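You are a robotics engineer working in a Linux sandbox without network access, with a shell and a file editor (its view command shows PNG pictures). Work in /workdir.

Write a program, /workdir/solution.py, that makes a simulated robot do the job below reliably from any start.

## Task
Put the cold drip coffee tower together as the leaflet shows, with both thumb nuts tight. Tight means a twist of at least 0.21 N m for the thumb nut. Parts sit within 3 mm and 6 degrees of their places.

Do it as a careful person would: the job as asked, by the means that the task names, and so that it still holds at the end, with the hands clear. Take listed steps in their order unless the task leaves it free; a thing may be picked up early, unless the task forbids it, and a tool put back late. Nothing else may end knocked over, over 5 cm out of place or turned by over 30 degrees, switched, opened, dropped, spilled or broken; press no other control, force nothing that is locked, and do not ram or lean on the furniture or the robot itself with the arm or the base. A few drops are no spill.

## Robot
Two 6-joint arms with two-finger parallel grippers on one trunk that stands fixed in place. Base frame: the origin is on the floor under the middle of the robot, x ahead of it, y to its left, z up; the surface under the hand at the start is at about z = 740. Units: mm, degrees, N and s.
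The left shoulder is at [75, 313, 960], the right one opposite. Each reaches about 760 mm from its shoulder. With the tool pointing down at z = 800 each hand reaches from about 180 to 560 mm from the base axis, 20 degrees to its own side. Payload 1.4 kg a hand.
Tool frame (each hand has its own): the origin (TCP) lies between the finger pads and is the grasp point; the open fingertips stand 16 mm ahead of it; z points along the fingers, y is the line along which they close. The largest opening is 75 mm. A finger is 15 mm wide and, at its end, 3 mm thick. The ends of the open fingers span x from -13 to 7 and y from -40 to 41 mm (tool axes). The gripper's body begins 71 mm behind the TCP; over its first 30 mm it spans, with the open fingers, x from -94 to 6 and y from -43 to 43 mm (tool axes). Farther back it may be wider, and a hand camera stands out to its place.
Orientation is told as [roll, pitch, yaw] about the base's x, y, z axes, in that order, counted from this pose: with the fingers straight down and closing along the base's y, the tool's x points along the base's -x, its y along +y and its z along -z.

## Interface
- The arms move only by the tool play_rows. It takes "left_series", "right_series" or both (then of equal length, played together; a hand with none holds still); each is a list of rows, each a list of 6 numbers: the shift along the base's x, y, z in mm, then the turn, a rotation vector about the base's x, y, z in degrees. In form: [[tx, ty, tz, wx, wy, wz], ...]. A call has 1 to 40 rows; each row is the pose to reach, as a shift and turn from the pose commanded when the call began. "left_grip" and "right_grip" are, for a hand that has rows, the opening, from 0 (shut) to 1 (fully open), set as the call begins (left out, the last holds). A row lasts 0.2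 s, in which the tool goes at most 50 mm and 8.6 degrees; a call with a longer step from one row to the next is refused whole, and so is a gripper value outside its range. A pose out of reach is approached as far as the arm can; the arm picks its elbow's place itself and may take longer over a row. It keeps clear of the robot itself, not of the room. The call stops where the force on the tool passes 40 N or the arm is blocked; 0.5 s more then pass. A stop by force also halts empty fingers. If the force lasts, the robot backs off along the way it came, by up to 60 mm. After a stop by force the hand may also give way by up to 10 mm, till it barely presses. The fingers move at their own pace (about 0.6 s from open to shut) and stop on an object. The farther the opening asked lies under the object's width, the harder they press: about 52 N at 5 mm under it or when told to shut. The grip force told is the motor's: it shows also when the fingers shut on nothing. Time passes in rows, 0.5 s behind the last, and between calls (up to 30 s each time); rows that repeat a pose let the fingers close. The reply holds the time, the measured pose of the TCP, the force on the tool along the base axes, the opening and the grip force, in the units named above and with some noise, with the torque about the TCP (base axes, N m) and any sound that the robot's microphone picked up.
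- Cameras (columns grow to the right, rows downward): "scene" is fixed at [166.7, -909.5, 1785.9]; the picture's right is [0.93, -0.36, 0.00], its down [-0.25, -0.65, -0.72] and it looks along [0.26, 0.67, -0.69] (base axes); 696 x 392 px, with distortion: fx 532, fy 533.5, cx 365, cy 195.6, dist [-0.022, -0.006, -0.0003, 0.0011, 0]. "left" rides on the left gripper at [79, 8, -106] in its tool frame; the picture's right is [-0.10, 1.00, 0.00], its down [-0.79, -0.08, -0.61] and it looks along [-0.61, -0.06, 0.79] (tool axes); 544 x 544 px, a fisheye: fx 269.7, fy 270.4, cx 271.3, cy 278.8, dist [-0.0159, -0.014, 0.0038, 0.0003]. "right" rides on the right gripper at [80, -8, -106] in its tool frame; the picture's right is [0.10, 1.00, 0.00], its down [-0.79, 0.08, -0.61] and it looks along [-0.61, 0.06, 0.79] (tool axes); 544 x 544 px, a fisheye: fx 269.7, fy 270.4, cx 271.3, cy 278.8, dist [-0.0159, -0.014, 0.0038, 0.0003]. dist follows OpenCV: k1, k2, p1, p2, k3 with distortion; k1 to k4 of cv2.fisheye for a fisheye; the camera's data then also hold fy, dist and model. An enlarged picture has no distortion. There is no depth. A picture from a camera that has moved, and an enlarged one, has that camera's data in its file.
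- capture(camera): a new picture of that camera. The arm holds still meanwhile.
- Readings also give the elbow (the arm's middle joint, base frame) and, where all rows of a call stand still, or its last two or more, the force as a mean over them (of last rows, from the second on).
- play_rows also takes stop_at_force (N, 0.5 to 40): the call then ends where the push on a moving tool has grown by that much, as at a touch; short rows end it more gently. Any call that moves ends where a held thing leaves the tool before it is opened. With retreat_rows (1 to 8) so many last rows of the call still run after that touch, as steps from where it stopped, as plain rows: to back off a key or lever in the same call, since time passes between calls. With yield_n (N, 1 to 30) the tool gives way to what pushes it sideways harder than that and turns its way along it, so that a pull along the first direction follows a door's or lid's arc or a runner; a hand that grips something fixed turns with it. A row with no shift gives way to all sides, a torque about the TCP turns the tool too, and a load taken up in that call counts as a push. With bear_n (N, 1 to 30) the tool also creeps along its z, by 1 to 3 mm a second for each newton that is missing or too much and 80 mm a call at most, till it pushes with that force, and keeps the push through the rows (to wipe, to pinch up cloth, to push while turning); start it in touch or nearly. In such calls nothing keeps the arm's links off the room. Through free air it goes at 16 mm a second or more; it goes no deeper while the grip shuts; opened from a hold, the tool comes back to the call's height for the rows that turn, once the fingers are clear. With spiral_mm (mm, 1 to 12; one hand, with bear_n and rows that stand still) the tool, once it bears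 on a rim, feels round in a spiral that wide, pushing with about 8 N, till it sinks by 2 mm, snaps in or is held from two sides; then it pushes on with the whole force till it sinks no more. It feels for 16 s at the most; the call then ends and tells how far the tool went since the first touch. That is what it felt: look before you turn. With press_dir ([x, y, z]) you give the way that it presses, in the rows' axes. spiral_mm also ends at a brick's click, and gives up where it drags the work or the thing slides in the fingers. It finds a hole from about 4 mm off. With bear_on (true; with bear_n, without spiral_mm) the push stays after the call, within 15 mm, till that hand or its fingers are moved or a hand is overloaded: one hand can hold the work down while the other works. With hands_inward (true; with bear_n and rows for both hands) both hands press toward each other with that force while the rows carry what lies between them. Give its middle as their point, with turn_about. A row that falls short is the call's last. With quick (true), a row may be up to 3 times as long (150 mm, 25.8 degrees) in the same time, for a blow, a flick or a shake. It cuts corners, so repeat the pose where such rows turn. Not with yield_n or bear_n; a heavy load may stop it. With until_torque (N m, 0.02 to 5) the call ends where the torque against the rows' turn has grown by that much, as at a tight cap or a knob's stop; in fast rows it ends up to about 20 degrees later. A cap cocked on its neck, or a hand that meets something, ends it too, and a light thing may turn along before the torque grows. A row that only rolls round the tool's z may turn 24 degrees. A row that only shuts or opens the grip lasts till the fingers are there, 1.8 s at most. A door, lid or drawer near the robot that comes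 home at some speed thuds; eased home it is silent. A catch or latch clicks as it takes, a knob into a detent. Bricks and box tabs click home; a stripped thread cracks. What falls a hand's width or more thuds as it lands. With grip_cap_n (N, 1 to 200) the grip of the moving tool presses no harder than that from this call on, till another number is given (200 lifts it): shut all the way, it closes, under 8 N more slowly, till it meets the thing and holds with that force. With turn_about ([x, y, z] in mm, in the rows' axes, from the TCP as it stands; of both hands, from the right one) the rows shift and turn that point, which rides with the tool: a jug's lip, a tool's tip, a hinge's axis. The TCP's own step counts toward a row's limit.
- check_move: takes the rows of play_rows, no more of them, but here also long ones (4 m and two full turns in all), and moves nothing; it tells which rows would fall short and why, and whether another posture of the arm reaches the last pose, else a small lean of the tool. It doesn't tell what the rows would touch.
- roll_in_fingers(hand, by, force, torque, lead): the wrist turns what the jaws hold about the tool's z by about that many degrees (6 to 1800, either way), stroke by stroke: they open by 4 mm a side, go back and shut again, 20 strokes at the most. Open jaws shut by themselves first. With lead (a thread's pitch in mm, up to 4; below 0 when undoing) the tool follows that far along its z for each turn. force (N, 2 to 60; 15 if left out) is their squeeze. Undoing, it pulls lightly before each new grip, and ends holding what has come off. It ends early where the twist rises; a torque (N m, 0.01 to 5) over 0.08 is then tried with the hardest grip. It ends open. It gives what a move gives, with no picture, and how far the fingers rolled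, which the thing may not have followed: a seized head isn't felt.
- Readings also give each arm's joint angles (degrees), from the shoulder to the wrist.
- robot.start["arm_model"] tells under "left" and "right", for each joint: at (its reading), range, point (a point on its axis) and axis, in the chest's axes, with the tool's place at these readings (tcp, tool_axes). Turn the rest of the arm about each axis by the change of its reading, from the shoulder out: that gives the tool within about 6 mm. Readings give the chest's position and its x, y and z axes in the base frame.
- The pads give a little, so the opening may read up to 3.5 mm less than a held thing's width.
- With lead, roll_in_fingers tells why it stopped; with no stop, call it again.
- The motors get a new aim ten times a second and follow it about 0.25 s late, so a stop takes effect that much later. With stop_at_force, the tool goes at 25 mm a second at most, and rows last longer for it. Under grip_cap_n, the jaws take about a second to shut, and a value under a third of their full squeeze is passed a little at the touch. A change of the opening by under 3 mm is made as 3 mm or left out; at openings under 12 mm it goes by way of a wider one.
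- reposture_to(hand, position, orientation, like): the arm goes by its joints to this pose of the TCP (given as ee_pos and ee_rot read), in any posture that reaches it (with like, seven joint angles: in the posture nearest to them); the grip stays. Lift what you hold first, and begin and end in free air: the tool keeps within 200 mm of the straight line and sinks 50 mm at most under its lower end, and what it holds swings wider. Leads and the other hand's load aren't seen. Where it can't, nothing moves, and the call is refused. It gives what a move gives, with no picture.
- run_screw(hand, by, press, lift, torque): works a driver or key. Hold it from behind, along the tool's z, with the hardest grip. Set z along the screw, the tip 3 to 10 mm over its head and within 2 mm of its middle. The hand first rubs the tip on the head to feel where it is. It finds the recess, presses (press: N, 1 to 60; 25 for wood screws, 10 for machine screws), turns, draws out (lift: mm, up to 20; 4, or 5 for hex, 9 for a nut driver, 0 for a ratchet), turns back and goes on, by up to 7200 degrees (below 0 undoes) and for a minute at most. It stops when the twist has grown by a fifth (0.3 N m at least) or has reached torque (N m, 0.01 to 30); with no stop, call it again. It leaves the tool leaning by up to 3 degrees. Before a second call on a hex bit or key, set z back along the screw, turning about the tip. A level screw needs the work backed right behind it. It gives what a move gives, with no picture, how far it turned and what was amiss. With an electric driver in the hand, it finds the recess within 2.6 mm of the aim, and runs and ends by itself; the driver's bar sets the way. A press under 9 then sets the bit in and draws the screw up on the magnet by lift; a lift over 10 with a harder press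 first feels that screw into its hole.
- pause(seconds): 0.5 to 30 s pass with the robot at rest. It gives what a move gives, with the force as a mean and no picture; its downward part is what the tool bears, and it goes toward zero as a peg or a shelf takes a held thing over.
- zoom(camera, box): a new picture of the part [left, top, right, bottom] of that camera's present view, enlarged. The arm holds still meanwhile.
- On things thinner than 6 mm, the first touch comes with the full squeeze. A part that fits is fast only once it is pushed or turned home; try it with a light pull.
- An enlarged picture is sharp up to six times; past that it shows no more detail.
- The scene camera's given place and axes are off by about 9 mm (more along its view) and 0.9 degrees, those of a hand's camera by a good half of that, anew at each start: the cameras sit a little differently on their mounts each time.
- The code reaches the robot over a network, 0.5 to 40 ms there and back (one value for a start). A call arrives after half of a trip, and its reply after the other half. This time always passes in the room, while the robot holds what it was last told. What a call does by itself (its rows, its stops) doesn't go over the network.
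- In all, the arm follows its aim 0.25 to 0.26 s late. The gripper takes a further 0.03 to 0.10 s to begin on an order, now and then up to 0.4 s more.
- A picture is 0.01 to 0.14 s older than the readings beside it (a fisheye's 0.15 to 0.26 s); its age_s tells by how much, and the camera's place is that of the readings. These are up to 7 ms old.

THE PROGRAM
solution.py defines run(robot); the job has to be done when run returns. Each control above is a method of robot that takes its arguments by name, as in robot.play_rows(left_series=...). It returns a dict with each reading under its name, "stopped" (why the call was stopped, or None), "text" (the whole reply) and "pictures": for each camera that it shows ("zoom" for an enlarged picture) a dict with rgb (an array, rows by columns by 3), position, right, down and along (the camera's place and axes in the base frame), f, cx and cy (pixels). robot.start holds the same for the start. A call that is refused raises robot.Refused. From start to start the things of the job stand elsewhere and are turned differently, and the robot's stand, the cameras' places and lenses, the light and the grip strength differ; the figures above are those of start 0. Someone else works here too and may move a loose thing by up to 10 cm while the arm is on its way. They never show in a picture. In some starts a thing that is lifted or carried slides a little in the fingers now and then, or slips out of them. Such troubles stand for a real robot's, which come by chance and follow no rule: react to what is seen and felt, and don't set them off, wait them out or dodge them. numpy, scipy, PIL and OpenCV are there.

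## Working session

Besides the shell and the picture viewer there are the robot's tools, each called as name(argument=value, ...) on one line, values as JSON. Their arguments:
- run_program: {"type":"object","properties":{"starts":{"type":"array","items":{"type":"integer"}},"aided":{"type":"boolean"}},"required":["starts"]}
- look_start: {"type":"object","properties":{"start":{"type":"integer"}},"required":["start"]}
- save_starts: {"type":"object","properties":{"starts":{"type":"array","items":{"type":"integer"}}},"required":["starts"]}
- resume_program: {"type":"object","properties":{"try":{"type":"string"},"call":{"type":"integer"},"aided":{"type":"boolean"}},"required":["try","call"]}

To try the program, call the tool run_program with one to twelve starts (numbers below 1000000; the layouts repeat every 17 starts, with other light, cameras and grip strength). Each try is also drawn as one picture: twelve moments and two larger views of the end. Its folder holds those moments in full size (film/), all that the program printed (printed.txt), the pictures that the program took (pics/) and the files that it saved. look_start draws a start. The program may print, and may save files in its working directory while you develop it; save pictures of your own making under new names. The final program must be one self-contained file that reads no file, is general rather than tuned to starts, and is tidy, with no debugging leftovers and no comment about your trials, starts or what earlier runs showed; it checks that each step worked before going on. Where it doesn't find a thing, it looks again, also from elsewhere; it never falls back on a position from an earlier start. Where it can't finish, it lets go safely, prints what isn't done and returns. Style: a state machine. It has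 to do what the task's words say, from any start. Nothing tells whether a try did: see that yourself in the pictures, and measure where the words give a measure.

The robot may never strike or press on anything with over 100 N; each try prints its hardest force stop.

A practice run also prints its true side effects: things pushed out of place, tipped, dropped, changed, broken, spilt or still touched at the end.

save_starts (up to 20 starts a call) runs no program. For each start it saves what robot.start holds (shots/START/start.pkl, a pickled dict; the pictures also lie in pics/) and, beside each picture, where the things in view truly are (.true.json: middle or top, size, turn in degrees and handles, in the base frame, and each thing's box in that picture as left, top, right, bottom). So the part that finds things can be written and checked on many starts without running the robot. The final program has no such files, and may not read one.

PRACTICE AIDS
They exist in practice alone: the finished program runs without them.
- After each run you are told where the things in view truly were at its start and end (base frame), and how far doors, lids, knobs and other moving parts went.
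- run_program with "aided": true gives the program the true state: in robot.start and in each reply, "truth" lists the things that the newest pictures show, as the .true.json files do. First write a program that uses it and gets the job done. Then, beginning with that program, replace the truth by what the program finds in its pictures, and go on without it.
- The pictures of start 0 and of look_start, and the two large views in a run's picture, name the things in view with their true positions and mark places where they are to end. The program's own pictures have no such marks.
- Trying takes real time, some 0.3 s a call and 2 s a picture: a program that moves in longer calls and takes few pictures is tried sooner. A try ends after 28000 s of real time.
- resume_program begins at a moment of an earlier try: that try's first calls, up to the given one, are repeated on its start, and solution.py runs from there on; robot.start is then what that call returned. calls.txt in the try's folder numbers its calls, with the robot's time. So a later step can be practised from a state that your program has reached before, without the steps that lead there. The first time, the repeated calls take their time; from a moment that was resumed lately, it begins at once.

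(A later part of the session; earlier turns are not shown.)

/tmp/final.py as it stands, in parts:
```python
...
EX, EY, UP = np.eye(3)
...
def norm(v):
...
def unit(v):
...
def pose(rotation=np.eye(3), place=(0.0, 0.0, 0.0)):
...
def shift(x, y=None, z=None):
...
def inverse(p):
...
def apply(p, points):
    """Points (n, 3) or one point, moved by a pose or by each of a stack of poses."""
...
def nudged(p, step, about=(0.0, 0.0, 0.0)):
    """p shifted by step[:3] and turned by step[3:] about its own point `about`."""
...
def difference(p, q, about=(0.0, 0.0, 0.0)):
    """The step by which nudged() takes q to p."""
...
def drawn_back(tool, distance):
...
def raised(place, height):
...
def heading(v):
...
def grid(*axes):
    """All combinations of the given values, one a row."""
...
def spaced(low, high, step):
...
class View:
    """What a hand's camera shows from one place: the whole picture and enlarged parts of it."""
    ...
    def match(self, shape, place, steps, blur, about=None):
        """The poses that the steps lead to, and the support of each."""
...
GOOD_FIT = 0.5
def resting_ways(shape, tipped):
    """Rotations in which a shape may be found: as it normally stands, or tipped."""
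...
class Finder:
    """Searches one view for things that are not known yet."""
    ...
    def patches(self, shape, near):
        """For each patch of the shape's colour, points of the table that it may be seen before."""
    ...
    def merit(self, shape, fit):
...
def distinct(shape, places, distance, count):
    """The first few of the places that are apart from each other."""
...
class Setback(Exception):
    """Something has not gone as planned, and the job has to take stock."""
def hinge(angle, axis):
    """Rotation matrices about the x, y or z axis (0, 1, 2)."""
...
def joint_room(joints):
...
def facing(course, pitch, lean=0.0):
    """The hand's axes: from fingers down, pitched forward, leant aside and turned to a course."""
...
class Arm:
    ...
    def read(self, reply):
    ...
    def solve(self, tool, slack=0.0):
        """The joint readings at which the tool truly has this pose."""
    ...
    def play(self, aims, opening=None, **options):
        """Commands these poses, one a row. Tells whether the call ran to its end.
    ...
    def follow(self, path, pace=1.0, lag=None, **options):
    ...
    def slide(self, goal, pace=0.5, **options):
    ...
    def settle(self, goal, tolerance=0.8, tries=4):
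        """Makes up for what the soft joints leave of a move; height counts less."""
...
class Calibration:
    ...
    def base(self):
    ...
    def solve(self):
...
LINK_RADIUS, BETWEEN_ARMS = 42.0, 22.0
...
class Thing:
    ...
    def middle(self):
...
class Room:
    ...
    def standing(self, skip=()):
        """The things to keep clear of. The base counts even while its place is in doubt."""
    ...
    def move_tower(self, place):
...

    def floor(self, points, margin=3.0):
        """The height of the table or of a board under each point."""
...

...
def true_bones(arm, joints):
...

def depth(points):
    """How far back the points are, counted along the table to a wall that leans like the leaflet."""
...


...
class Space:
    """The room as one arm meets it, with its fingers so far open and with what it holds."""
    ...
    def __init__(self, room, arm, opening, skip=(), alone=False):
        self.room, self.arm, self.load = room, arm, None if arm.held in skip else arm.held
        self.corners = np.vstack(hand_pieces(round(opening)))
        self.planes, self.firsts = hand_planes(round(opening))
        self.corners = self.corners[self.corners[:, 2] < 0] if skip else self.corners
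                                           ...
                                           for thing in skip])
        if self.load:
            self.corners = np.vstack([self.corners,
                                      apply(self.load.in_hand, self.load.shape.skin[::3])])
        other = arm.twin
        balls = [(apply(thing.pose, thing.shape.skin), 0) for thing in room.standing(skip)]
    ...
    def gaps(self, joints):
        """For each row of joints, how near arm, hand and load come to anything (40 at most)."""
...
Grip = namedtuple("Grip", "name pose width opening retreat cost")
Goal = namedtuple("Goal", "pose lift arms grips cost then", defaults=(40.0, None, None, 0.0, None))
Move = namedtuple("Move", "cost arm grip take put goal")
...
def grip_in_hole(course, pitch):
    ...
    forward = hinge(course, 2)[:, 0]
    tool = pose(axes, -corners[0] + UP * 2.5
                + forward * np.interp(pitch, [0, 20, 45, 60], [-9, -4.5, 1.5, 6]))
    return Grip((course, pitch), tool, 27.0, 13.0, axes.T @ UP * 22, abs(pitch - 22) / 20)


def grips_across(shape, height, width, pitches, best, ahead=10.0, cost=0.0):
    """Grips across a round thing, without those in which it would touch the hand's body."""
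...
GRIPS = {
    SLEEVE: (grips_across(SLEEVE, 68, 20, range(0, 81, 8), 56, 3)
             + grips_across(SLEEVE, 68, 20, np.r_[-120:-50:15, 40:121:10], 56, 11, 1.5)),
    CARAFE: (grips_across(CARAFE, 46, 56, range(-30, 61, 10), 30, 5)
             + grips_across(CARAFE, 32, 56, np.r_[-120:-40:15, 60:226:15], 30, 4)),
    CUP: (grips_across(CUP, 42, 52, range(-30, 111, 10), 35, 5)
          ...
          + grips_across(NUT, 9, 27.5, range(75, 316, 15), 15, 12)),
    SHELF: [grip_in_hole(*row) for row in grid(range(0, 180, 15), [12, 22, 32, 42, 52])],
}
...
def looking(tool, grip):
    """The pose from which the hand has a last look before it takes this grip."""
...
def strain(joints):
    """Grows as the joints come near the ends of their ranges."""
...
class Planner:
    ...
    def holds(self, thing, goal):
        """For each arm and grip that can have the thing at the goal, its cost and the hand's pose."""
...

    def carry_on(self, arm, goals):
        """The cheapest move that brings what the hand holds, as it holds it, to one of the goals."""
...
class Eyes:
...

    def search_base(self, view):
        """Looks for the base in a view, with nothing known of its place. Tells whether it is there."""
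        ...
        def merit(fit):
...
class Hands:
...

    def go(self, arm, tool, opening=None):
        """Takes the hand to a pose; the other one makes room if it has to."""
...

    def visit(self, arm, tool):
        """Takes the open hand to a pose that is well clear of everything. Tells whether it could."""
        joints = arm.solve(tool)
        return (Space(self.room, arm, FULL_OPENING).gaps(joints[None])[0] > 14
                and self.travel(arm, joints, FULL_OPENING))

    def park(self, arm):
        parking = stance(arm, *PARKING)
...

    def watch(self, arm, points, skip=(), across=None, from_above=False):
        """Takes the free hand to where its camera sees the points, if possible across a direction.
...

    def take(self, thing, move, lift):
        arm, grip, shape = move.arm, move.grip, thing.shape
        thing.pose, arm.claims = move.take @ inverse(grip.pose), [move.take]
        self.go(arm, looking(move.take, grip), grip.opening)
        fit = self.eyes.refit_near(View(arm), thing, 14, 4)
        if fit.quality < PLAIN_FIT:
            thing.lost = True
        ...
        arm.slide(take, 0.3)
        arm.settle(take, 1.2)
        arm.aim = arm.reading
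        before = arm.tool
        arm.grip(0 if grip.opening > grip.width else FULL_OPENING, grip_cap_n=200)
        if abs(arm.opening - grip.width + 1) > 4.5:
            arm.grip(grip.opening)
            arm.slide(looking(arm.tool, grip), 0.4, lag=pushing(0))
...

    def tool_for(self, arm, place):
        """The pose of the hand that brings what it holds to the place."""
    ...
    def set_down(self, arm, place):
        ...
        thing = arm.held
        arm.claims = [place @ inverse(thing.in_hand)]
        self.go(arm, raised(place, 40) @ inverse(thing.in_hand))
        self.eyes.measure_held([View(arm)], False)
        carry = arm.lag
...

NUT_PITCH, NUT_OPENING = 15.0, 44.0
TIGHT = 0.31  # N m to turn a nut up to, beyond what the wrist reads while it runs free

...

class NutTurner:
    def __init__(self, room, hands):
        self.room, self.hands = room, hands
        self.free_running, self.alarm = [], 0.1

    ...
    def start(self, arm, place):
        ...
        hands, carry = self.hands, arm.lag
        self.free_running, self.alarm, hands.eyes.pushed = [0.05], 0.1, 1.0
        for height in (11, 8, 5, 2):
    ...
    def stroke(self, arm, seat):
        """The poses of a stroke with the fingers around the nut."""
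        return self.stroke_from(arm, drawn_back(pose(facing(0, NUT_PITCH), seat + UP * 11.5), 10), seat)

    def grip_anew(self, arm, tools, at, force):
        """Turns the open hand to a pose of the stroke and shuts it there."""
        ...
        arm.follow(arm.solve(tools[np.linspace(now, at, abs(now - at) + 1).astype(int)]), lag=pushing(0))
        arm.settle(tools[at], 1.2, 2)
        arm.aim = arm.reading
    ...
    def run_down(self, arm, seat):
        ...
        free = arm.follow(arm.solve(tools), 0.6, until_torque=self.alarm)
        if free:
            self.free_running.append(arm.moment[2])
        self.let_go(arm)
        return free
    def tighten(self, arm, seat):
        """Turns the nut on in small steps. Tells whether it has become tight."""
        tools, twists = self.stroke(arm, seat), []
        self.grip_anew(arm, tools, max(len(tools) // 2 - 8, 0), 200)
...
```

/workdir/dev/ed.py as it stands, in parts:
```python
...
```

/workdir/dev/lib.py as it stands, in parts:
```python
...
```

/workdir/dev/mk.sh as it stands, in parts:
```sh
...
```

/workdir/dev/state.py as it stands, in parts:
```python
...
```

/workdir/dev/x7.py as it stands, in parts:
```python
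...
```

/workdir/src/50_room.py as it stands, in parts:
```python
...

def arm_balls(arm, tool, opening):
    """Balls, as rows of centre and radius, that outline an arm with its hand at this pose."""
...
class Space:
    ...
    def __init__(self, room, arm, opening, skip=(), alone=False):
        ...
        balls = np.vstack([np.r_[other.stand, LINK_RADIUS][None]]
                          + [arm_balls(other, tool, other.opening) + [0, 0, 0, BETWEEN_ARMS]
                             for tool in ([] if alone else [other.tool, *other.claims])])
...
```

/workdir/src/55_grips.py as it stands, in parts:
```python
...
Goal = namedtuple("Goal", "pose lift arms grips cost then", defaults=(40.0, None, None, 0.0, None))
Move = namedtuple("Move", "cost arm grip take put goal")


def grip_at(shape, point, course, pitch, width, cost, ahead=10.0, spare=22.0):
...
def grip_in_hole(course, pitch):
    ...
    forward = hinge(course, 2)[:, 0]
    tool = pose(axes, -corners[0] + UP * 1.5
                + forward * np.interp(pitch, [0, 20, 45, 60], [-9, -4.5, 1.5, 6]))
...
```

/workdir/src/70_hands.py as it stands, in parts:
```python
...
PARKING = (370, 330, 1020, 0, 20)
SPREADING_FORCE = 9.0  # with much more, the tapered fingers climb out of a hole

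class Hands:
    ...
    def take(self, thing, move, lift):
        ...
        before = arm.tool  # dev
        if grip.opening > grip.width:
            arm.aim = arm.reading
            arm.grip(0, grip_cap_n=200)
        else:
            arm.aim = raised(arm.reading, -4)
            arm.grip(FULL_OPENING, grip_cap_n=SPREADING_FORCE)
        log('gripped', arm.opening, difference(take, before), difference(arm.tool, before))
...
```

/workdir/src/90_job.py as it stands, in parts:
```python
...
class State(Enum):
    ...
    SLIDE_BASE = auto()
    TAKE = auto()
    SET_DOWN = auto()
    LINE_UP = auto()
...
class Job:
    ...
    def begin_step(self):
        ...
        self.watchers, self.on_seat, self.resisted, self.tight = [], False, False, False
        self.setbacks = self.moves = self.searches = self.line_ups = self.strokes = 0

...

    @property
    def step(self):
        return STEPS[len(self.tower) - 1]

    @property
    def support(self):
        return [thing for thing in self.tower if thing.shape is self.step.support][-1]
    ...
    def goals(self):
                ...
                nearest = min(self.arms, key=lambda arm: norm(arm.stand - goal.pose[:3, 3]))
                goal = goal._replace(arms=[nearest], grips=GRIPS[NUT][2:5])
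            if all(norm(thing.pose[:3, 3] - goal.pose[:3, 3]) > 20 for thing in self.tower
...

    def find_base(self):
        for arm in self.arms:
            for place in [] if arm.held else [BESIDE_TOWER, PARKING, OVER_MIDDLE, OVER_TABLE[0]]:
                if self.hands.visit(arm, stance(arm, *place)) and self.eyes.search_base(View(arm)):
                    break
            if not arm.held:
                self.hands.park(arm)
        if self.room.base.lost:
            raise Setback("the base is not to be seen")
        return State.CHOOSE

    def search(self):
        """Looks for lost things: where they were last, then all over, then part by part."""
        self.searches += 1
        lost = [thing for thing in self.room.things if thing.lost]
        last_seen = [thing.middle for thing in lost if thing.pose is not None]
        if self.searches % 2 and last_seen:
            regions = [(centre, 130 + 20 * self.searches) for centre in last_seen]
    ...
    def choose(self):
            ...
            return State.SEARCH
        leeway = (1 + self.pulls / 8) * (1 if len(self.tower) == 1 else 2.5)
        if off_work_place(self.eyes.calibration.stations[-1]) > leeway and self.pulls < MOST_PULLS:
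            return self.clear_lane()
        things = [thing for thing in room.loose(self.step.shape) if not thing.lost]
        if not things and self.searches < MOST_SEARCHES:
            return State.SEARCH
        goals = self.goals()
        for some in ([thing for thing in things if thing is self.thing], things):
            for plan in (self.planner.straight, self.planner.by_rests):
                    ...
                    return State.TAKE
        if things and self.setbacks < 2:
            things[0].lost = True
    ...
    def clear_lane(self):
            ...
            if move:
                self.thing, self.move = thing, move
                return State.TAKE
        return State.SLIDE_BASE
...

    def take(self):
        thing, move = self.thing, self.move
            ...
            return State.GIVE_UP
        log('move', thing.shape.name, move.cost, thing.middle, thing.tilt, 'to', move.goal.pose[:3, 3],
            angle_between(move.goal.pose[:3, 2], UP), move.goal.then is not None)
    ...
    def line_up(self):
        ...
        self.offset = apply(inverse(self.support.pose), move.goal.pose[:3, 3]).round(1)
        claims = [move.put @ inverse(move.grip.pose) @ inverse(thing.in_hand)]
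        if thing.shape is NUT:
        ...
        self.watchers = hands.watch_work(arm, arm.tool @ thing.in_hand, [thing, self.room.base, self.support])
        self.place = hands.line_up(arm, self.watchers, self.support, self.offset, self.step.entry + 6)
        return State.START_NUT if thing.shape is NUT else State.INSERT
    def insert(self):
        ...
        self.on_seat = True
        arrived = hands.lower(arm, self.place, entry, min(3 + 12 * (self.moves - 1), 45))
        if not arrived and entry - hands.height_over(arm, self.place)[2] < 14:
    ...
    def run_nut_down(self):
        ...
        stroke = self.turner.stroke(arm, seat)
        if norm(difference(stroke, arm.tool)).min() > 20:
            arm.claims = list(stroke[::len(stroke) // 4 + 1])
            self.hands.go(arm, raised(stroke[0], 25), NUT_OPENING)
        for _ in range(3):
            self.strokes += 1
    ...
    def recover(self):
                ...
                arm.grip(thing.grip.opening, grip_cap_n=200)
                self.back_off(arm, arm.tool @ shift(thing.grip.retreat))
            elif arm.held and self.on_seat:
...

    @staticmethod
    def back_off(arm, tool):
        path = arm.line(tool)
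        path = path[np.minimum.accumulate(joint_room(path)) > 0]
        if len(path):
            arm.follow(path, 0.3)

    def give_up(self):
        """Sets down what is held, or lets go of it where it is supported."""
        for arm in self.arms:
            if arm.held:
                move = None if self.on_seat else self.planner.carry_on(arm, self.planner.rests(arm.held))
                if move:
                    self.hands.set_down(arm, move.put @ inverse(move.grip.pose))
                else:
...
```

View /workdir/dev/m.png

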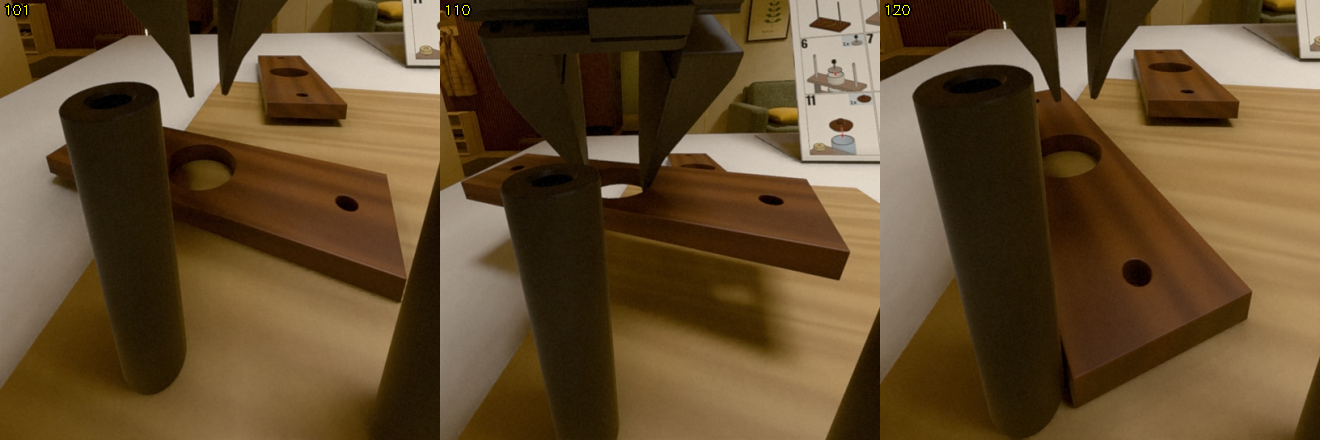

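```bash
cd /workdir; python3 - <<'E'
exec(open('/workdir/dev/ed.py').read())
# inside grip
sub('55','-corners[0] + UP * 1.5','-corners[0] + UP * 2.5')
sub('55','''tool, 27.0, 13.0, axes.T @ UP * 22, abs(pitch - 22) / 20)''','''tool, 29.0, 13.0, axes.T @ UP * 22, ((pitch - 17) / 14) ** 2)''')
sub('55','[12, 22, 32, 42, 52])]','[12, 22, 32, 38, 42, 46])]')
sub('70','''        if grip.opening > grip.width:
            arm.aim = arm.reading
            arm.grip(0, grip_cap_n=200)
        else:
            arm.aim = raised(arm.reading, -4)
''','''        arm.aim = arm.reading
        if grip.opening > grip.width:
            arm.grip(0, grip_cap_n=200)
        else:
''')
sub('70','SPREADING_FORCE = 9.0','SPREADING_FORCE = 15.0')
# claims
between('70','    def go(self','    def visit','''    @staticmethod
    def crowded(arm, tools):
        return min(between_arms(arm, tool) for tool in tools) < 2.5 * BETWEEN_ARMS

    def go(self, arm, tool, opening=None, then=()):
        """Takes the hand to a pose. The other one makes room for it and for the poses to come."""
        joints, opening = arm.solve(tool), opening or arm.opening
        if self.crowded(arm, [tool, *then]) or not self.travel(arm, joints, opening):
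            self.park(arm.twin)
            if not self.travel(arm, joints, opening):
                raise Setback("there is no free way")
        arm.claims = list(then)

''')
between('50','def arm_balls','def depth','''def arm_balls(arm, tool):
    """Balls, as rows of centre and radius, that outline an arm with its hand at this pose."""
    limbs = true_bones(arm, arm.solve(tool)) + [apply(tool, [[-44, 0, -166], [-44, 0, -60]])]
    points = np.vstack([np.linspace(*ends, 9) for ends in limbs])
    corners = apply(tool, hand_corners(arm.opening, arm.held))
    return np.vstack([np.insert(points, 3, LINK_RADIUS, 1), np.insert(corners, 3, 0, 1)])


def hand_corners(opening, load):
    """Points, in the tool's axes, that outline a hand and what it holds."""
    return np.vstack(hand_pieces(round(opening))
                     + ([apply(load.in_hand, load.shape.skin[::3])] if load else []))


def between_arms(arm, tool):
    """How near an arm with its hand at this pose comes to the other one."""
    own, other = arm_balls(arm, tool), arm_balls(arm.twin, arm.twin.tool)
    return (norm(own[:, None, :3] - other[:, :3]) - own[:, 3:] - other[:, 3]).min()


''')
sub('50','arm_balls(other, tool, other.opening)','arm_balls(other, tool)')
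sub('50','''        self.corners = np.vstack(hand_pieces(round(opening)))
''','''        self.corners = hand_corners(opening, self.load)
''')
sub('50','''        if self.load:
            self.corners = np.vstack([self.corners,
                                      apply(self.load.in_hand, self.load.shape.skin[::3])])
''','')
sub('50','''    def floor(self''','''    @property
    def tower_top(self):
        return max(thing.pose[2, 3] + thing.shape.height for thing in self.things
                   if thing.fitted or thing is self.base)

    def floor(self''')
sub('70','''        thing.pose, arm.claims = move.take @ inverse(grip.pose), [move.take]
        self.go(arm, looking(move.take, grip), grip.opening)
        fit = self.eyes.refit_near(View(arm), thing, 14, 4)
''','''        thing.pose = move.take @ inverse(grip.pose)
        self.go(arm, looking(move.take, grip), grip.opening, [move.take])
        fit = self.eyes.refit_near(View(arm), thing, 14, 4)
''')
sub('70','''    def take(self, thing, move, lift):
''','''    def reach_for(self, thing, move):
        """Has a last look at the thing and brings the open fingers to their grip."""
''')
sub('70','''        arm.settle(take, 1.2)
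        before = arm.tool  # dev
''','''        return take

    def take(self, thing, move, lift):
        arm, grip, shape = move.arm, move.grip, thing.shape
        take = self.reach_for(thing, move)
        arm.settle(take, 1.2)
        before = arm.tool  # dev
''')
sub('70','''    def tool_for(self''','''    def drag(self, thing, move):
        """Pulls a shelf over the table with the fingertips in its hole."""
        arm = move.arm
        self.reach_for(thing, move)
        thing.lost = True
        arm.slide(shift((move.put - move.take)[:3, 3]) @ arm.tool, 0.2)
        thing.pose = move.goal.pose
        arm.slide(raised(arm.tool, 50), 0.4, lag=pushing(0))

    def tool_for(self''')
sub('70','''        arm.claims = [place @ inverse(thing.in_hand)]
        self.go(arm, raised(place, 40) @ inverse(thing.in_hand))
''','''        tool = place @ inverse(thing.in_hand)
        self.go(arm, raised(tool, 40), then=[tool])
''')
sub('70','''    def watch(self, arm''','''    @staticmethod
    def back_off(arm, tool):
        """Moves the hand straight toward a pose, as far as the arm reaches."""
        path = arm.line(tool)
        path = path[np.minimum.accumulate(joint_room(path)) > 0]
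        if len(path):
            arm.follow(path, 0.4)

    def over_tower(self, arm, tool):
        """The pose straight over this one in which the hand and its load are higher than the tower."""
        lowest = apply(tool, hand_corners(arm.opening, arm.held))[:, 2].min()
        return raised(tool, max(self.room.tower_top + 18 - lowest, 0))

    def watch(self, arm''')
# hooks
sub('55','''def grips_across(''','''def hook(course, pitch, roll):
    """The shut fingertips dip into the middle hole of a shelf."""
    axes = facing(course, pitch) @ hinge(roll, 2)
    corners = grid([-5, 6], [-5, 5], [FINGER_TIP]) @ axes.T
    tool = pose(axes, -corners[corners[:, 2].argmin()] + UP * 4 - 7 * hinge(course, 2)[:, 0])
    return Grip((pitch, roll), tool, 4.0, 4.0, axes.T @ UP * 20, pitch / 10 + abs(roll) / 90)


def grips_across(''')
sub('55','''    def carry_on(self''','''    def drag(self, thing):
        """The cheapest move that pulls a shelf toward an arm, as far as the way is free, or None."""
        room, moves = self.room, []
        arm = min(room.arms, key=lambda arm: norm(arm.stand - thing.middle))
        outward = unit((thing.middle - arm.stand) * [1, 1, 0])
        passed = thing.middle - outward * np.arange(25, 100, 5)[:, None]
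        others = np.vstack([apply(other.pose, other.shape.skin) for other in room.standing([thing])])
        free = ((norm((passed[:, None] - others)[..., :2]).min(1) > 40)
                & (room.floor(passed, 10) < thing.middle[2] - 1))
        goal = Goal(shift(passed[max(np.cumprod(free).sum() - 1, 0)] - thing.middle) @ thing.pose)
        space = Space(room, arm, 4, [thing], alone=True)
        for pitch, roll in grid(range(30, 67, 4), [0, -45, 45, -70, 70, -95, 95]):
            grip = hook(heading(outward @ thing.pose[:3, :3]), pitch, roll)
            take, put = thing.pose @ grip.pose, goal.pose @ grip.pose
            joints = arm.solve(np.array([looking(take, grip), take @ shift(grip.retreat), take, put]))
            if joint_room(joints).min() > 1 and space.gaps(joints).min() > 4:
                moves.append(Move(strain(joints).max() + grip.cost, arm, grip, take, put, goal))
        return min(moves, key=first, default=None)

    def carry_on(self''')
# job
sub('90','''    TAKE = auto()
''','''    DRAG = auto()
    TAKE = auto()
''')
between('90','    def find_base','    def search(','''    def find_base(self):
        hands = self.hands
        for arm in self.arms:
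            hands.back_off(arm, hands.over_tower(arm, arm.tool))
        for arm in sorted(self.arms, key=lambda arm: -arm.side * arm.tool[1, 3]):
            hands.park(arm)
        for arm in self.arms:
            for place in [BESIDE_TOWER, PARKING, OVER_MIDDLE, OVER_TABLE[0]][:1 if arm.held else None]:
                if (hands.visit(arm, hands.over_tower(arm, stance(arm, *place)))
                        and self.eyes.search_base(View(arm))):
                    break
            hands.park(arm)
        if self.room.base.lost:
            raise Setback("the base is not to be seen")
        return State.CHOOSE

''')
between('70','    def visit(','    def park','''    def visit(self, arm, tool):
        """Takes the hand to a pose if that is well clear of everything. Tells whether it could."""
        joints, opening = arm.solve(tool), arm.opening if arm.held else FULL_OPENING
        return (Space(self.room, arm, opening).gaps(joints[None])[0] > 14
                and self.travel(arm, joints, opening))

''')
between('90','        leeway = ','        things = [thing','''        leeway = (1 + self.pulls / 8) * (1 if len(self.tower) == 1 else 2.5)
        if (off_work_place(self.eyes.calibration.stations[-1]) > leeway and self.pulls < MOST_PULLS
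                and all(thing.shape is not SHELF for thing in self.tower)):
            return self.clear_lane()
''')
between('90','        goals = self.goals()\n        for some','        if things and self.setbacks','''        goals, planner = self.goals(), self.planner
        ways = [(State.TAKE, lambda thing: planner.straight(thing, goals)),
                (State.TAKE, lambda thing: planner.by_rests(thing, goals))]
        if self.step.shape is SHELF:
            slippery = self.thing in things and len(self.thing.failed_grips) > 2
            ways.insert(0 if slippery else 2, (State.DRAG, planner.drag))
        for some in ([thing for thing in things if thing is self.thing], things):
            for state, plan in ways:
                moves = [(move.cost, move, thing) for thing in some for move in [plan(thing)] if move]
                if moves:
                    _, self.move, self.thing = min(moves, key=first)
                    self.moves += 1
                    self.trouble = "it does not get to its place"
                    return state if self.moves <= MOST_MOVES else State.GIVE_UP
''')
sub('90','''                self.thing, self.move = thing, move
                return State.TAKE''','''                self.thing, self.move, self.moves = thing, move, self.moves + 1
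                return State.TAKE''')
between('90','    def take(self)','        log(\'move\'','''    def drag(self):
        log('drag', self.thing.middle, self.move.grip.name, self.move.goal.pose[:3, 3])
        self.thing.failed_grips = []
        self.hands.drag(self.thing, self.move)
        return State.CHOOSE

    def take(self):
        thing, move, self.line_ups = self.thing, self.move, 0
''')
between('90','        claims = [move.put','        self.place = hands.line_up','''        tools = [move.put @ inverse(move.grip.pose) @ inverse(thing.in_hand)]
        if thing.shape is NUT:
            tools = some_of(self.turner.stroke_from(arm, tools[0], self.seat[:3, 3])[1:]) or tools
        ready, tools = raised(tools[0], move.goal.lift), tools + [raised(tools[0], move.goal.lift / 2)]
        above = hands.over_tower(arm, ready)
        if above[2, 3] > ready[2, 3] + 15 and joint_room(arm.solve(above)) > 2:
            hands.go(arm, above, then=tools)
            self.eyes.view_of_tower(arm)
        hands.go(arm, ready, then=tools)
        self.watchers = hands.watch_work(arm, arm.tool @ thing.in_hand, [thing, self.room.base, self.support])
''')
sub('90','''min(3 + 12 * (self.moves - 1), 45))''','''min(3 + 12 * self.insertions, 45))
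        self.insertions += 1''')
sub('90','''self.line_ups = self.strokes = 0''','''self.line_ups = self.insertions = self.strokes = 0''')
between('90','        if norm(difference(stroke, arm.tool)).min() > 20','        for _ in range(3):','''        if len(stroke) < 12:
            self.trouble = "the arm cannot turn it there"
            return State.GIVE_UP
        if norm(difference(stroke, arm.tool) * [1, 1, 0.5, 1, 1, 1]).min() > 12:
            self.hands.back_off(arm, raised(arm.tool, 25))
            self.hands.go(arm, raised(stroke[0], 25), NUT_OPENING, some_of(stroke))
            self.watchers = self.hands.watch_work(arm, self.seat, [self.thing, self.room.base])
''')
between('90','    @staticmethod\n    def back_off','    def give_up','')
s=open('/workdir/src/90_job.py').read(); open('/workdir/src/90_job.py','w').write(s.replace('self.back_off(','self.hands.back_off('))
sub('90','grips=GRIPS[NUT][2:5]','grips=GRIPS[NUT][2:6]')
sub('90','''                self.hands.back_off(arm, drawn_back(arm.tool, 28))
''','''                self.hands.back_off(arm, drawn_back(arm.tool, 28))
            arm.claims = []
''')
# nuts
sub('80','NUT_PITCH, NUT_OPENING = 15.0, 44.0','NUT_OPENING = 44.0')
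sub('80','''class NutTurner:''','''def some_of(stroke):
    return list(stroke[::len(stroke) // 4 + 1]) + list(stroke[-1:])


class NutTurner:''')
between('80','''        return self.stroke_from(arm, drawn_back''','    def grip_anew','''        strokes = [self.stroke_from(arm, drawn_back(pose(facing(0, pitch), seat + UP * 11.5), 10), seat)
                   for pitch in (15, 25, 35, 45)]
        return max(strokes, key=lambda stroke: min(len(stroke), 40))

''')
sub('80','self.free_running, self.alarm = [], 0.1','self.alarm = 0.1')
sub('80','self.free_running, self.alarm, hands.eyes.pushed = [0.05], 0.1, 1.0','self.alarm, hands.eyes.pushed = 0.1, 1.0')
sub('80','''        if free:
            self.free_running.append(arm.moment[2])
''','')
between('80','    def grip_anew','        arm.settle(tools[at]','''    @staticmethod
    def turn_open(arm, tools, at, **options):
        now = norm(difference(tools, arm.tool)).argmin()
        arm.follow(arm.solve(tools[np.linspace(now, at, abs(now - at) + 1).astype(int)]), **options)

    def grip_anew(self, arm, tools, at, force):
        """Turns the open hand to a pose of the stroke and shuts it there."""
        self.turn_open(arm, tools, at, lag=pushing(0))
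''')
between('80','        tools, twists = self.stroke',None,'''        tools, idle, twists = self.stroke(arm, seat), [], []
        start = max(len(tools) // 2 - 6, 0)
        self.turn_open(arm, tools, start, lag=pushing(0))
        for _ in range(12):
            idle.append(self.turn_a_little(arm))
        self.grip_anew(arm, tools, start, 200)
        while len(twists) < 45 and not (len(twists) > 2 and np.mean(twists[-3:]) > TIGHT):
            twists.append(self.turn_a_little(arm) - np.median(idle[3:]))
        log('tightened', (np.array(idle) * 100).round().astype(int), (np.array(twists) * 100).round().astype(int), arm.lag)
        self.let_go(arm)
        self.hands.eyes.pushed = 3.0
        return np.mean(twists[-3:]) > TIGHT - 0.05

    @staticmethod
    def turn_a_little(arm):
        """Gives the twist that the arm reads then, its own friction included."""
        arm.play(np.array([nudged(arm.aim, [0, 0, 0, 0, 0, -1.2], [0, 0, 10])] * 2))
        return arm.moment[2]
''')
sub('80','beyond what the wrist reads while it runs free','beyond what the arm reads while it turns empty')
# tower search
between('60','    def search_base','    @staticmethod\n    def enlarge_base','''    def base_by_colour(self, finder):
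        """Fits of the bare base, for a view whose direction may be some degrees off."""
        view, leans = finder.view, grid([0], [0], [0], spaced(-6, 6, 0.6), spaced(-6, 6, 0.6), [0])
        for seeds in finder.patches(BASE, None):
            for guess in finder.guesses(BASE, seeds, resting_ways(BASE, False)):
                fit = view.fit(BASE, guess, (16, 10, 6), guess, within([40, 40, 15], [2.5, 2.5, 10]))
                places, support = view.match(BASE, fit.pose, leans, 1.0, UP * PLATE)
                yield view.fit(BASE, places[support.argmax()], (6, 4, 3, 2))

    def tower_by_edges(self, view):
        """Fits of the tower all around its last place."""
        last, guesses, fits = self.base.pose, [], []
        steps = grid(*[spaced(-18, 18, 4)] * 2, [0], [0], [0], spaced(-6, 6, 3))
        for step in grid(*[spaced(-120, 120, 40)] * 2, [0], [0], [0], spaced(-90, 75, 15)):
            if norm(step[:2]) < 130:
                places, support = view.match(self.frame, nudged(last, step), steps, 1.6)
                guesses.append((support.max(), places[support.argmax()]))
        for guess in distinct(BASE, [place for _, place in sorted(guesses, key=first)[::-1]], 10, 8):
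            self.room.move_tower(guess)
            view.in_front = self.others(self.base)
            fits.append(view.fit(self.frame, guess, (8, 6, 4, 3, 2), guess, within([9, 9, 4], [1, 1, 4])))
        self.room.move_tower(last)
        return fits

    def search_base(self, view):
        """Looks for the lost base in a view. Tells whether it is there."""
        finder = Finder(view, self.room.floor, [])
        built = any(thing.fitted for thing in self.room.things)
        best = max(self.tower_by_edges(view) if built else self.base_by_colour(finder),
                   key=lambda fit: finder.merit(BASE, fit), default=None)
        log('search base', view.arm.name, best and finder.merit(BASE, best))
        if best is None or finder.merit(BASE, best) < 0.85 * GOOD_FIT:
            return False
        if built:
            self.room.move_tower(best.pose)
            view.in_front = self.others(self.base)
        self.enlarge_base(view, best.pose)
        self.learn_from_base(view, view.fit(self.frame, best.pose, (3, 2, 1.2, 1)))
        return True

''')
E
python3 dev/final.py /tmp/final.py; cat dev/tp.py; sed -n '1,60p' src/20_shapes.py | grep -n "height" 
```

```text
unused in search {'merit'}
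unused in pull {'cost'}
undefined set()
never used set() set() set() {'force'}
2787 lines; 4 over 110
# tp.py: regrasp planning for things in all sorts of poses
exec(open('dev/lib.py').read())
def world(n,move=True):
    st=pickle.load(open(f'/workdir/shots/{n%17}/start.pkl','rb')); rb=Fake(st); arms=[Arm(rb,'left'),Arm(rb,'right')]; room=Room(arms); rng=np.random.default_rng(n)
    for t in truth_of(n):
        if 'board' in t['name']: room.boards.append(true_pose(t)[1])
    for t in truth_of(n):
        if t['name'] in NAMES:
            SS,p=true_pose(t)
            if t.get('tilt',0)>2:
                p=shift(t['centre'])@spin(t['yaw'] if SS is SHELF else rng.uniform(0,360))@spin(t['tilt'],EY)@shift(0,0,-SS.height/2)
                sk=apply(p,SS.skin); p=raised(p,(room.floor(sk,0)-sk[:,2]).max())
            th=Thing(SS,p); room.things.append(th)
            if SS is BASE: base=th
    if move: base.pose=shift(320,0,740)@spin(90)
    return room,base
PL={CARAFE:(0,22,7.4),SLEEVE:(72,22,204),SHELF:(0,108,118),CUP:(0,98,22),SIEVE:(0,124,30),NUT:(72,218,8),TANK:(0,196,22),LID:(0,273,5)}
def goals_of(room,base,SS):
    x,z,e=PL[SS]
    if SS is NUT: return [Goal(base.pose@shift(72*a.side,0,z),e+7,[a],GRIPS[NUT][2:5]) for a in room.arms]
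    return [Goal(base.pose@shift(xx,0,z),e+7) for xx in {x,-x}]
def show(m): return 'NONE' if m is None else f'{m.cost:.0f}'+('' if m.goal.then is None else f'>{angle_between(m.goal.pose[:3,2],UP):.0f}')
if __name__=='__main__' and sys.argv[1]=='poses':
    room,base=world(0); pl=Planner(room)
    for name in sys.argv[2:]:
        SS=globals()[name]; th=room.loose(SS)[0]; old=th.pose
        for tilt in {SLEEVE:[90],CARAFE:[90,180],CUP:[70,180],TANK:[90,180],SIEVE:[109],LID:[145],NUT:[45,90,180]}[SS]:
            out=[]; t0=time.time()
            for xy,c in (((440,-130),0),((340,300),200)):
                th.pose=lying(SS,np.r_[xy,740],c,tilt); g=goals_of(room,base,SS); m=pl.straight(th,g) or pl.by_rests(th,g); out.append(show(m))
            print(name,tilt,*out,f'{time.time()-t0:.0f}s',flush=True)
        th.pose=old
```

```bash
cd /workdir; export OMP_NUM_THREADS=1 OPENBLAS_NUM_THREADS=1; cat > dev/tp.py <<'E'
# tp.py: offline planner tests.  tower | layouts | far
exec(open('dev/lib.py').read())
def world(n,move=True):
    st=pickle.load(open(f'/workdir/shots/{n%17}/start.pkl','rb')); job=Job(Fake(st)); room=job.room; rng=np.random.default_rng(n)
    for t in truth_of(n):
        if 'board' in t['name']: room.boards.append(true_pose(t)[1])
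    for t in truth_of(n):
        if t['name'] in NAMES:
            SS,p=true_pose(t)
            if t.get('tilt',0)>2:
                p=shift(t['centre'])@spin(t['yaw'] if SS is SHELF else rng.uniform(0,360))@spin(t['tilt'],EY)@shift(0,0,-SS.height/2)
                sk=apply(p,SS.skin); p=raised(p,(room.floor(sk,0)-sk[:,2]).max())
            th=[x for x in room.loose(SS) if x.lost][0]; th.pose,th.lost=p,False
    if move: room.base.pose=shift(320,0,740)@spin(90)
    return job
def fit_on(job,th,goal):
    th.pose=goal.pose; th.lost=False; th.fitted=True; th.in_tower=inverse(job.room.base.pose)@th.pose; job.tower.append(th)
def show(m): return 'NONE' if m is None else f'{m.cost:.0f}'+('' if m.goal.then is None else f'>{angle_between(m.goal.pose[:3,2],UP):.0f}')
if __name__=='__main__' and sys.argv[1]=='tower':
    for a in range(0,181,45):
        for yaw in (50,90,130):
            job=world(1); c=circle(8)[a//45]*100; job.room.base.pose=shift(320+c[0],c[1],740)@spin(yaw); out=[]
            for t in job.room.things[1:]: t.lost=True
            for step in STEPS:
                th=job.room.loose(step.shape)[0]; g=job.goals()[0]; h=job.planner.holds(th,g)
                best=min(h.items(),key=lambda kv:kv[1][0],default=None)
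                out.append(step.shape.name[-5:]+(':--' if best is None else f':{best[1][0]:.0f}'))
                if step.shape is NUT:
                    s=job.turner.stroke(g.arms[0],g.pose[:3,3]); out[-1]+=f'({3*len(s)}@{angle_between(s[0,:3,2],-UP) if len(s) else 0:.0f})'
                fit_on(job,th,g)
            print(c[:2].round(),yaw,*out,flush=True)
if __name__=='__main__' and sys.argv[1]=='far':
    for x,y,yaw in [(720,312,100),(745,312,100),(782,312,100),(800,330,20),(810,300,90),(770,420,60),(740,200,80)]:
        job=world(1); th=max(job.room.loose(SHELF),key=lambda t:t.middle[0]); th.pose=shift(x,y,740)@spin(yaw)
        m=job.planner.straight(th,[Goal(job.room.base.pose@shift(0,0,206),42)]); d=job.planner.drag(th)
        print(x,y,yaw,show(m),m and m.grip.name,d and (round(d.cost),d.grip.name,d.goal.pose[:3,3]))
E
python3 dev/tp.py far; python3 dev/tp.py tower
```

```text
720 312 100 12 (np.float64(75.0), np.float64(42.0)) (7, (np.float64(46.0), np.float64(45.0)), array([695.  , 311.55, 740.  ]))
745 312 100 NONE None (7, (np.float64(50.0), np.float64(70.0)), array([715.  , 311.47, 740.  ]))
782 312 100 NONE None None
800 330 20 NONE None None
810 300 90 NONE None None
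770 420 60 NONE None None
740 200 80 NONE None (8, (np.float64(50.0), np.float64(-45.0)), array([715.27, 203.64, 740.  ]))
[100.   0.] 50 arafe:2 leeve:4 leeve:3 shelf:2 r cup:2 sieve:3 leeve:2 leeve:2 shelf:2 b nut:4(126@15) b nut:4(129@35) tank:2 lid:2
[100.   0.] 90 arafe:3 leeve:3 leeve:3 shelf:2 r cup:2 sieve:3 leeve:2 leeve:2 shelf:2 b nut:4(135@25) b nut:4(135@25) tank:2 lid:2
[100.   0.] 130 arafe:2 leeve:3 leeve:4 shelf:2 r cup:2 sieve:3 leeve:2 leeve:2 shelf:2 b nut:4(129@35) b nut:4(126@15) tank:2 lid:2
[71. 71.] 50 arafe:2 leeve:3 leeve:3 shelf:2 r cup:2 sieve:3 leeve:3 leeve:2 shelf:2 b nut:4(123@15) b nut:4(141@25) tank:2 lid:2
[71. 71.] 90 arafe:3 leeve:3 leeve:4 shelf:2 r cup:2 sieve:3 leeve:2 leeve:2 shelf:2 b nut:4(123@25) b nut:4(150@15) tank:2 lid:2
[71. 71.] 130 arafe:3 leeve:3 leeve:4 shelf:2 r cup:3 sieve:3 leeve:2 leeve:3 shelf:2 b nut:4(129@35) b nut:3(168@15) tank:2 lid:2
[  0. 100.] 50 arafe:2 leeve:4 leeve:4 shelf:2 r cup:2 sieve:3 leeve:3 leeve:3 shelf:2 b nut:3(165@15) b nut:3(162@15) tank:2 lid:2
[  0. 100.] 90 arafe:3 leeve:4 leeve:5 shelf:2 r cup:2 sieve:3 leeve:2 leeve:3 shelf:2 b nut:4(144@15) b nut:3(177@15) tank:2 lid:2
[  0. 100.] 130 arafe:3 leeve:3 leeve:6 shelf:2 r cup:3 sieve:3 leeve:2 leeve:3 shelf:2 b nut:4(126@15) b nut:3(177@15) tank:2 lid:2
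[-71.  71.] 50 arafe:3 leeve:5 leeve:4 shelf:2 r cup:2 sieve:3 leeve:3 leeve:3 shelf:2 b nut:3(171@15) b nut:3(177@15) tank:2 lid:2
[-71.  71.] 90 arafe:3 leeve:4 leeve:7 shelf:2 r cup:3 sieve:3 leeve:2 leeve:3 shelf:2 b nut:3(156@15) b nut:4(174@15) tank:2 lid:2
[-71.  71.] 130 arafe:3 leeve:4 leeve:8 shelf:2 r cup:3 sieve:3 leeve:3 leeve:3 shelf:2 b nut:3(147@15) b nut:3(171@15) tank:2 lid:2
[-100.    0.] 50 arafe:3 leeve:-- leeve:4 shelf:2 r cup:3 sieve:3 leeve:3 leeve:3 shelf:2 b nut:4(177@15) b nut:3(168@15) tank:2 lid:2
[-100.    0.] 90 arafe:3 leeve:6 leeve:6 shelf:2 r cup:3 sieve:3 leeve:3 leeve:3 shelf:2 b nut:3(177@15) b nut:3(177@15) tank:2 lid:2
[-100.    0.] 130 arafe:3 leeve:4 leeve:-- shelf:2 r cup:3 sieve:3 leeve:3 leeve:3 shelf:2 b nut:3(168@15) b nut:4(177@15) tank:2 lid:2
```

```bash
cd /workdir; export OMP_NUM_THREADS=1 OPENBLAS_NUM_THREADS=1; cat > /tmp/a.py <<'E'
import sys; sys.argv=['','']
exec(open('dev/tp.py').read())
job=world(1); room=job.room; th=max(job.room.loose(SHELF),key=lambda t:t.middle[0]); arm=job.arms[0]
for roll in (45,70,90,105,-90):
  out=[]
  for pitch in (46,50,54,58,62):
    for x in range(830,700,-4):
        th.pose=shift(x,300,740)@spin(90); grip=hook(-90,pitch,roll); take=th.pose@grip.pose
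        j=arm.solve(np.array([looking(take,grip),take]))
        if joint_room(j).min()>1: break
    low=[apply(take,p)[:,2].min()-740 for p in hand_pieces(4)]; low[0]=low[2]=99
    out.append(f'{pitch}: x{x} low{min(low):.0f}/{np.argmin(low)}')
  print(roll,*out)
E
python3 /tmp/a.py
```

```text
45 46: x754 low25/3 50: x770 low21/4 54: x782 low12/8 58: x794 low2/8 62: x802 low-8/8
70 46: x766 low20/4 50: x778 low15/4 54: x790 low10/4 58: x798 low5/4 62: x806 low-0/4
90 46: x778 low18/4 50: x790 low13/4 54: x798 low8/4 58: x806 low3/4 62: x814 low-2/4
105 46: x782 low3/4 50: x794 low-3/4 54: x802 low-9/4 58: x810 low-15/4 62: x818 low-21/4
-90 46: x778 low18/4 50: x790 low13/4 54: x798 low8/4 58: x806 low3/4 62: x814 low-2/4
```

```bash
cd /workdir; grep -n "capture" runs/034_start9/calls.txt | sed -n '1,200p' | awk -F: '{print $2}' | awk '{printf "%s ", $1}'; python3 - <<'E'
import pickle
st,calls=pickle.load(open('/workdir/runs/034_start9/calls.pkl','rb'))
print([(i) for i,(n,k,r) in enumerate(calls,1) if n=='capture' and k['camera']=='right'])
E
```

```text
7 15 27 39 54 62 74 86 101 114 132 147 163 178 192 206 219 226 233 240 255 267 274 281 288 295 302 313 320 327 336 350 363 370 377 384 398 413 427 442 456 462 469 476 484 498 512 524 532 539 546 [54, 62, 74, 86, 226, 274, 320, 370, 469, 532]
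```

```bash
cd /workdir; python3 dev/pic.py 034_start9 2 660 101 7
```

```text
(no output)
```

View /workdir/dev/m.png

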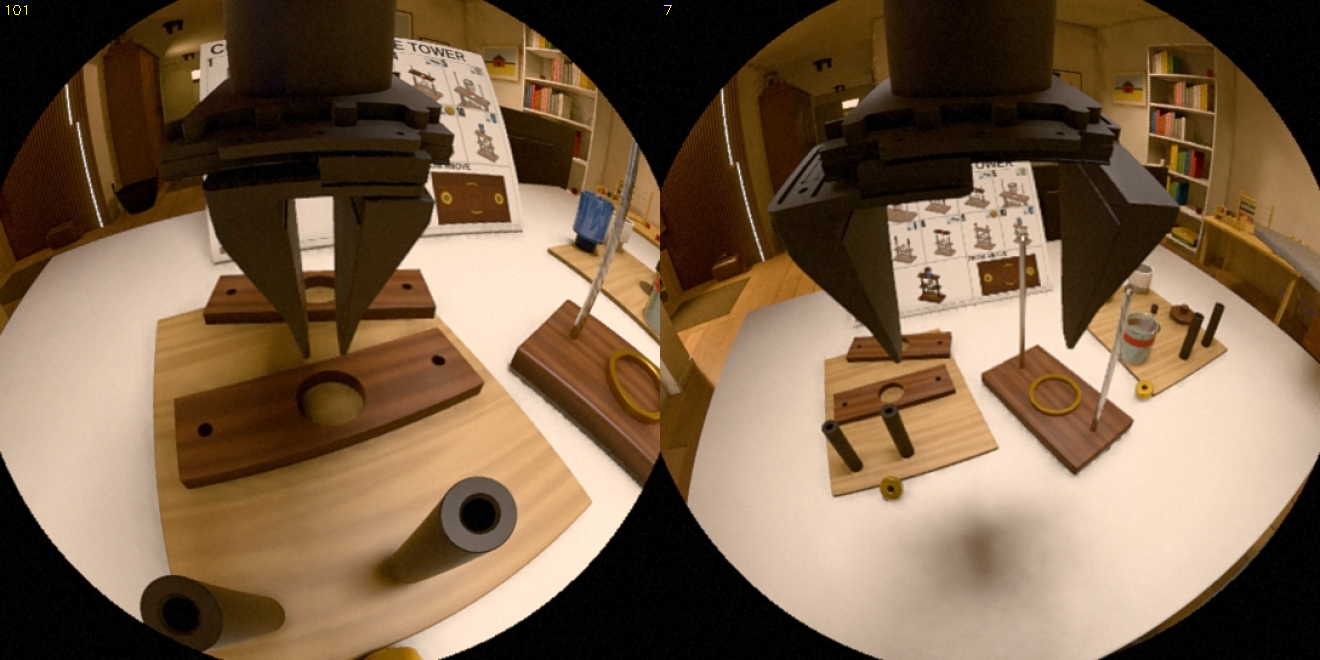

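```bash
cd /workdir; export OMP_NUM_THREADS=1 OPENBLAS_NUM_THREADS=1; python3 - <<'E'
exec(open('/workdir/dev/ed.py').read())
between('55','def hook(','def grips_across','''def hook(course, pitch, roll):
    """The hand lies on its side, and its lower finger dips into the middle hole of a shelf."""
    axes = facing(course, pitch) @ hinge(roll, 2)
    corners = grid([-5, 6], np.array([-1, 1]) * (HOOK_OPENING / 2 + 3), [FINGER_TIP]) @ axes.T
    tool = pose(axes, -corners[corners[:, 2].argmin()] + UP * 3.5 - 4 * hinge(course, 2)[:, 0])
    return Grip((pitch, roll), tool, HOOK_OPENING, HOOK_OPENING, axes.T @ UP * 20, pitch / 5)


''')
sub('55','''Move = namedtuple("Move", "cost arm grip take put goal")
''','''Move = namedtuple("Move", "cost arm grip take put goal")
HOOK_OPENING = 34.0
''')
sub('55','Space(room, arm, 4, [thing], alone=True)','Space(room, arm, HOOK_OPENING, [thing], alone=True)')
sub('55','grid(range(30, 67, 4), [0, -45, 45, -70, 70, -95, 95])','grid(range(34, 67, 3), [-88, 88, -75, 75])')
E
python3 dev/tp.py far | sed 's/np.float64//g'; dev/mk.sh dev/x7.py
```

```text
720 312 100 12 ((75.0), (42.0)) (10, ((40.0), (88.0)), array([695.  , 311.55, 740.  ]))
745 312 100 NONE None (12, ((46.0), (88.0)), array([715.  , 311.47, 740.  ]))
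782 312 100 NONE None (15, ((55.0), (88.0)), array([717.01, 310.92, 740.  ]))
800 330 20 NONE None None
810 300 90 NONE None None
770 420 60 NONE None None
740 200 80 NONE None (12, ((49.0), (-88.0)), array([715.27, 203.64, 740.  ]))
```

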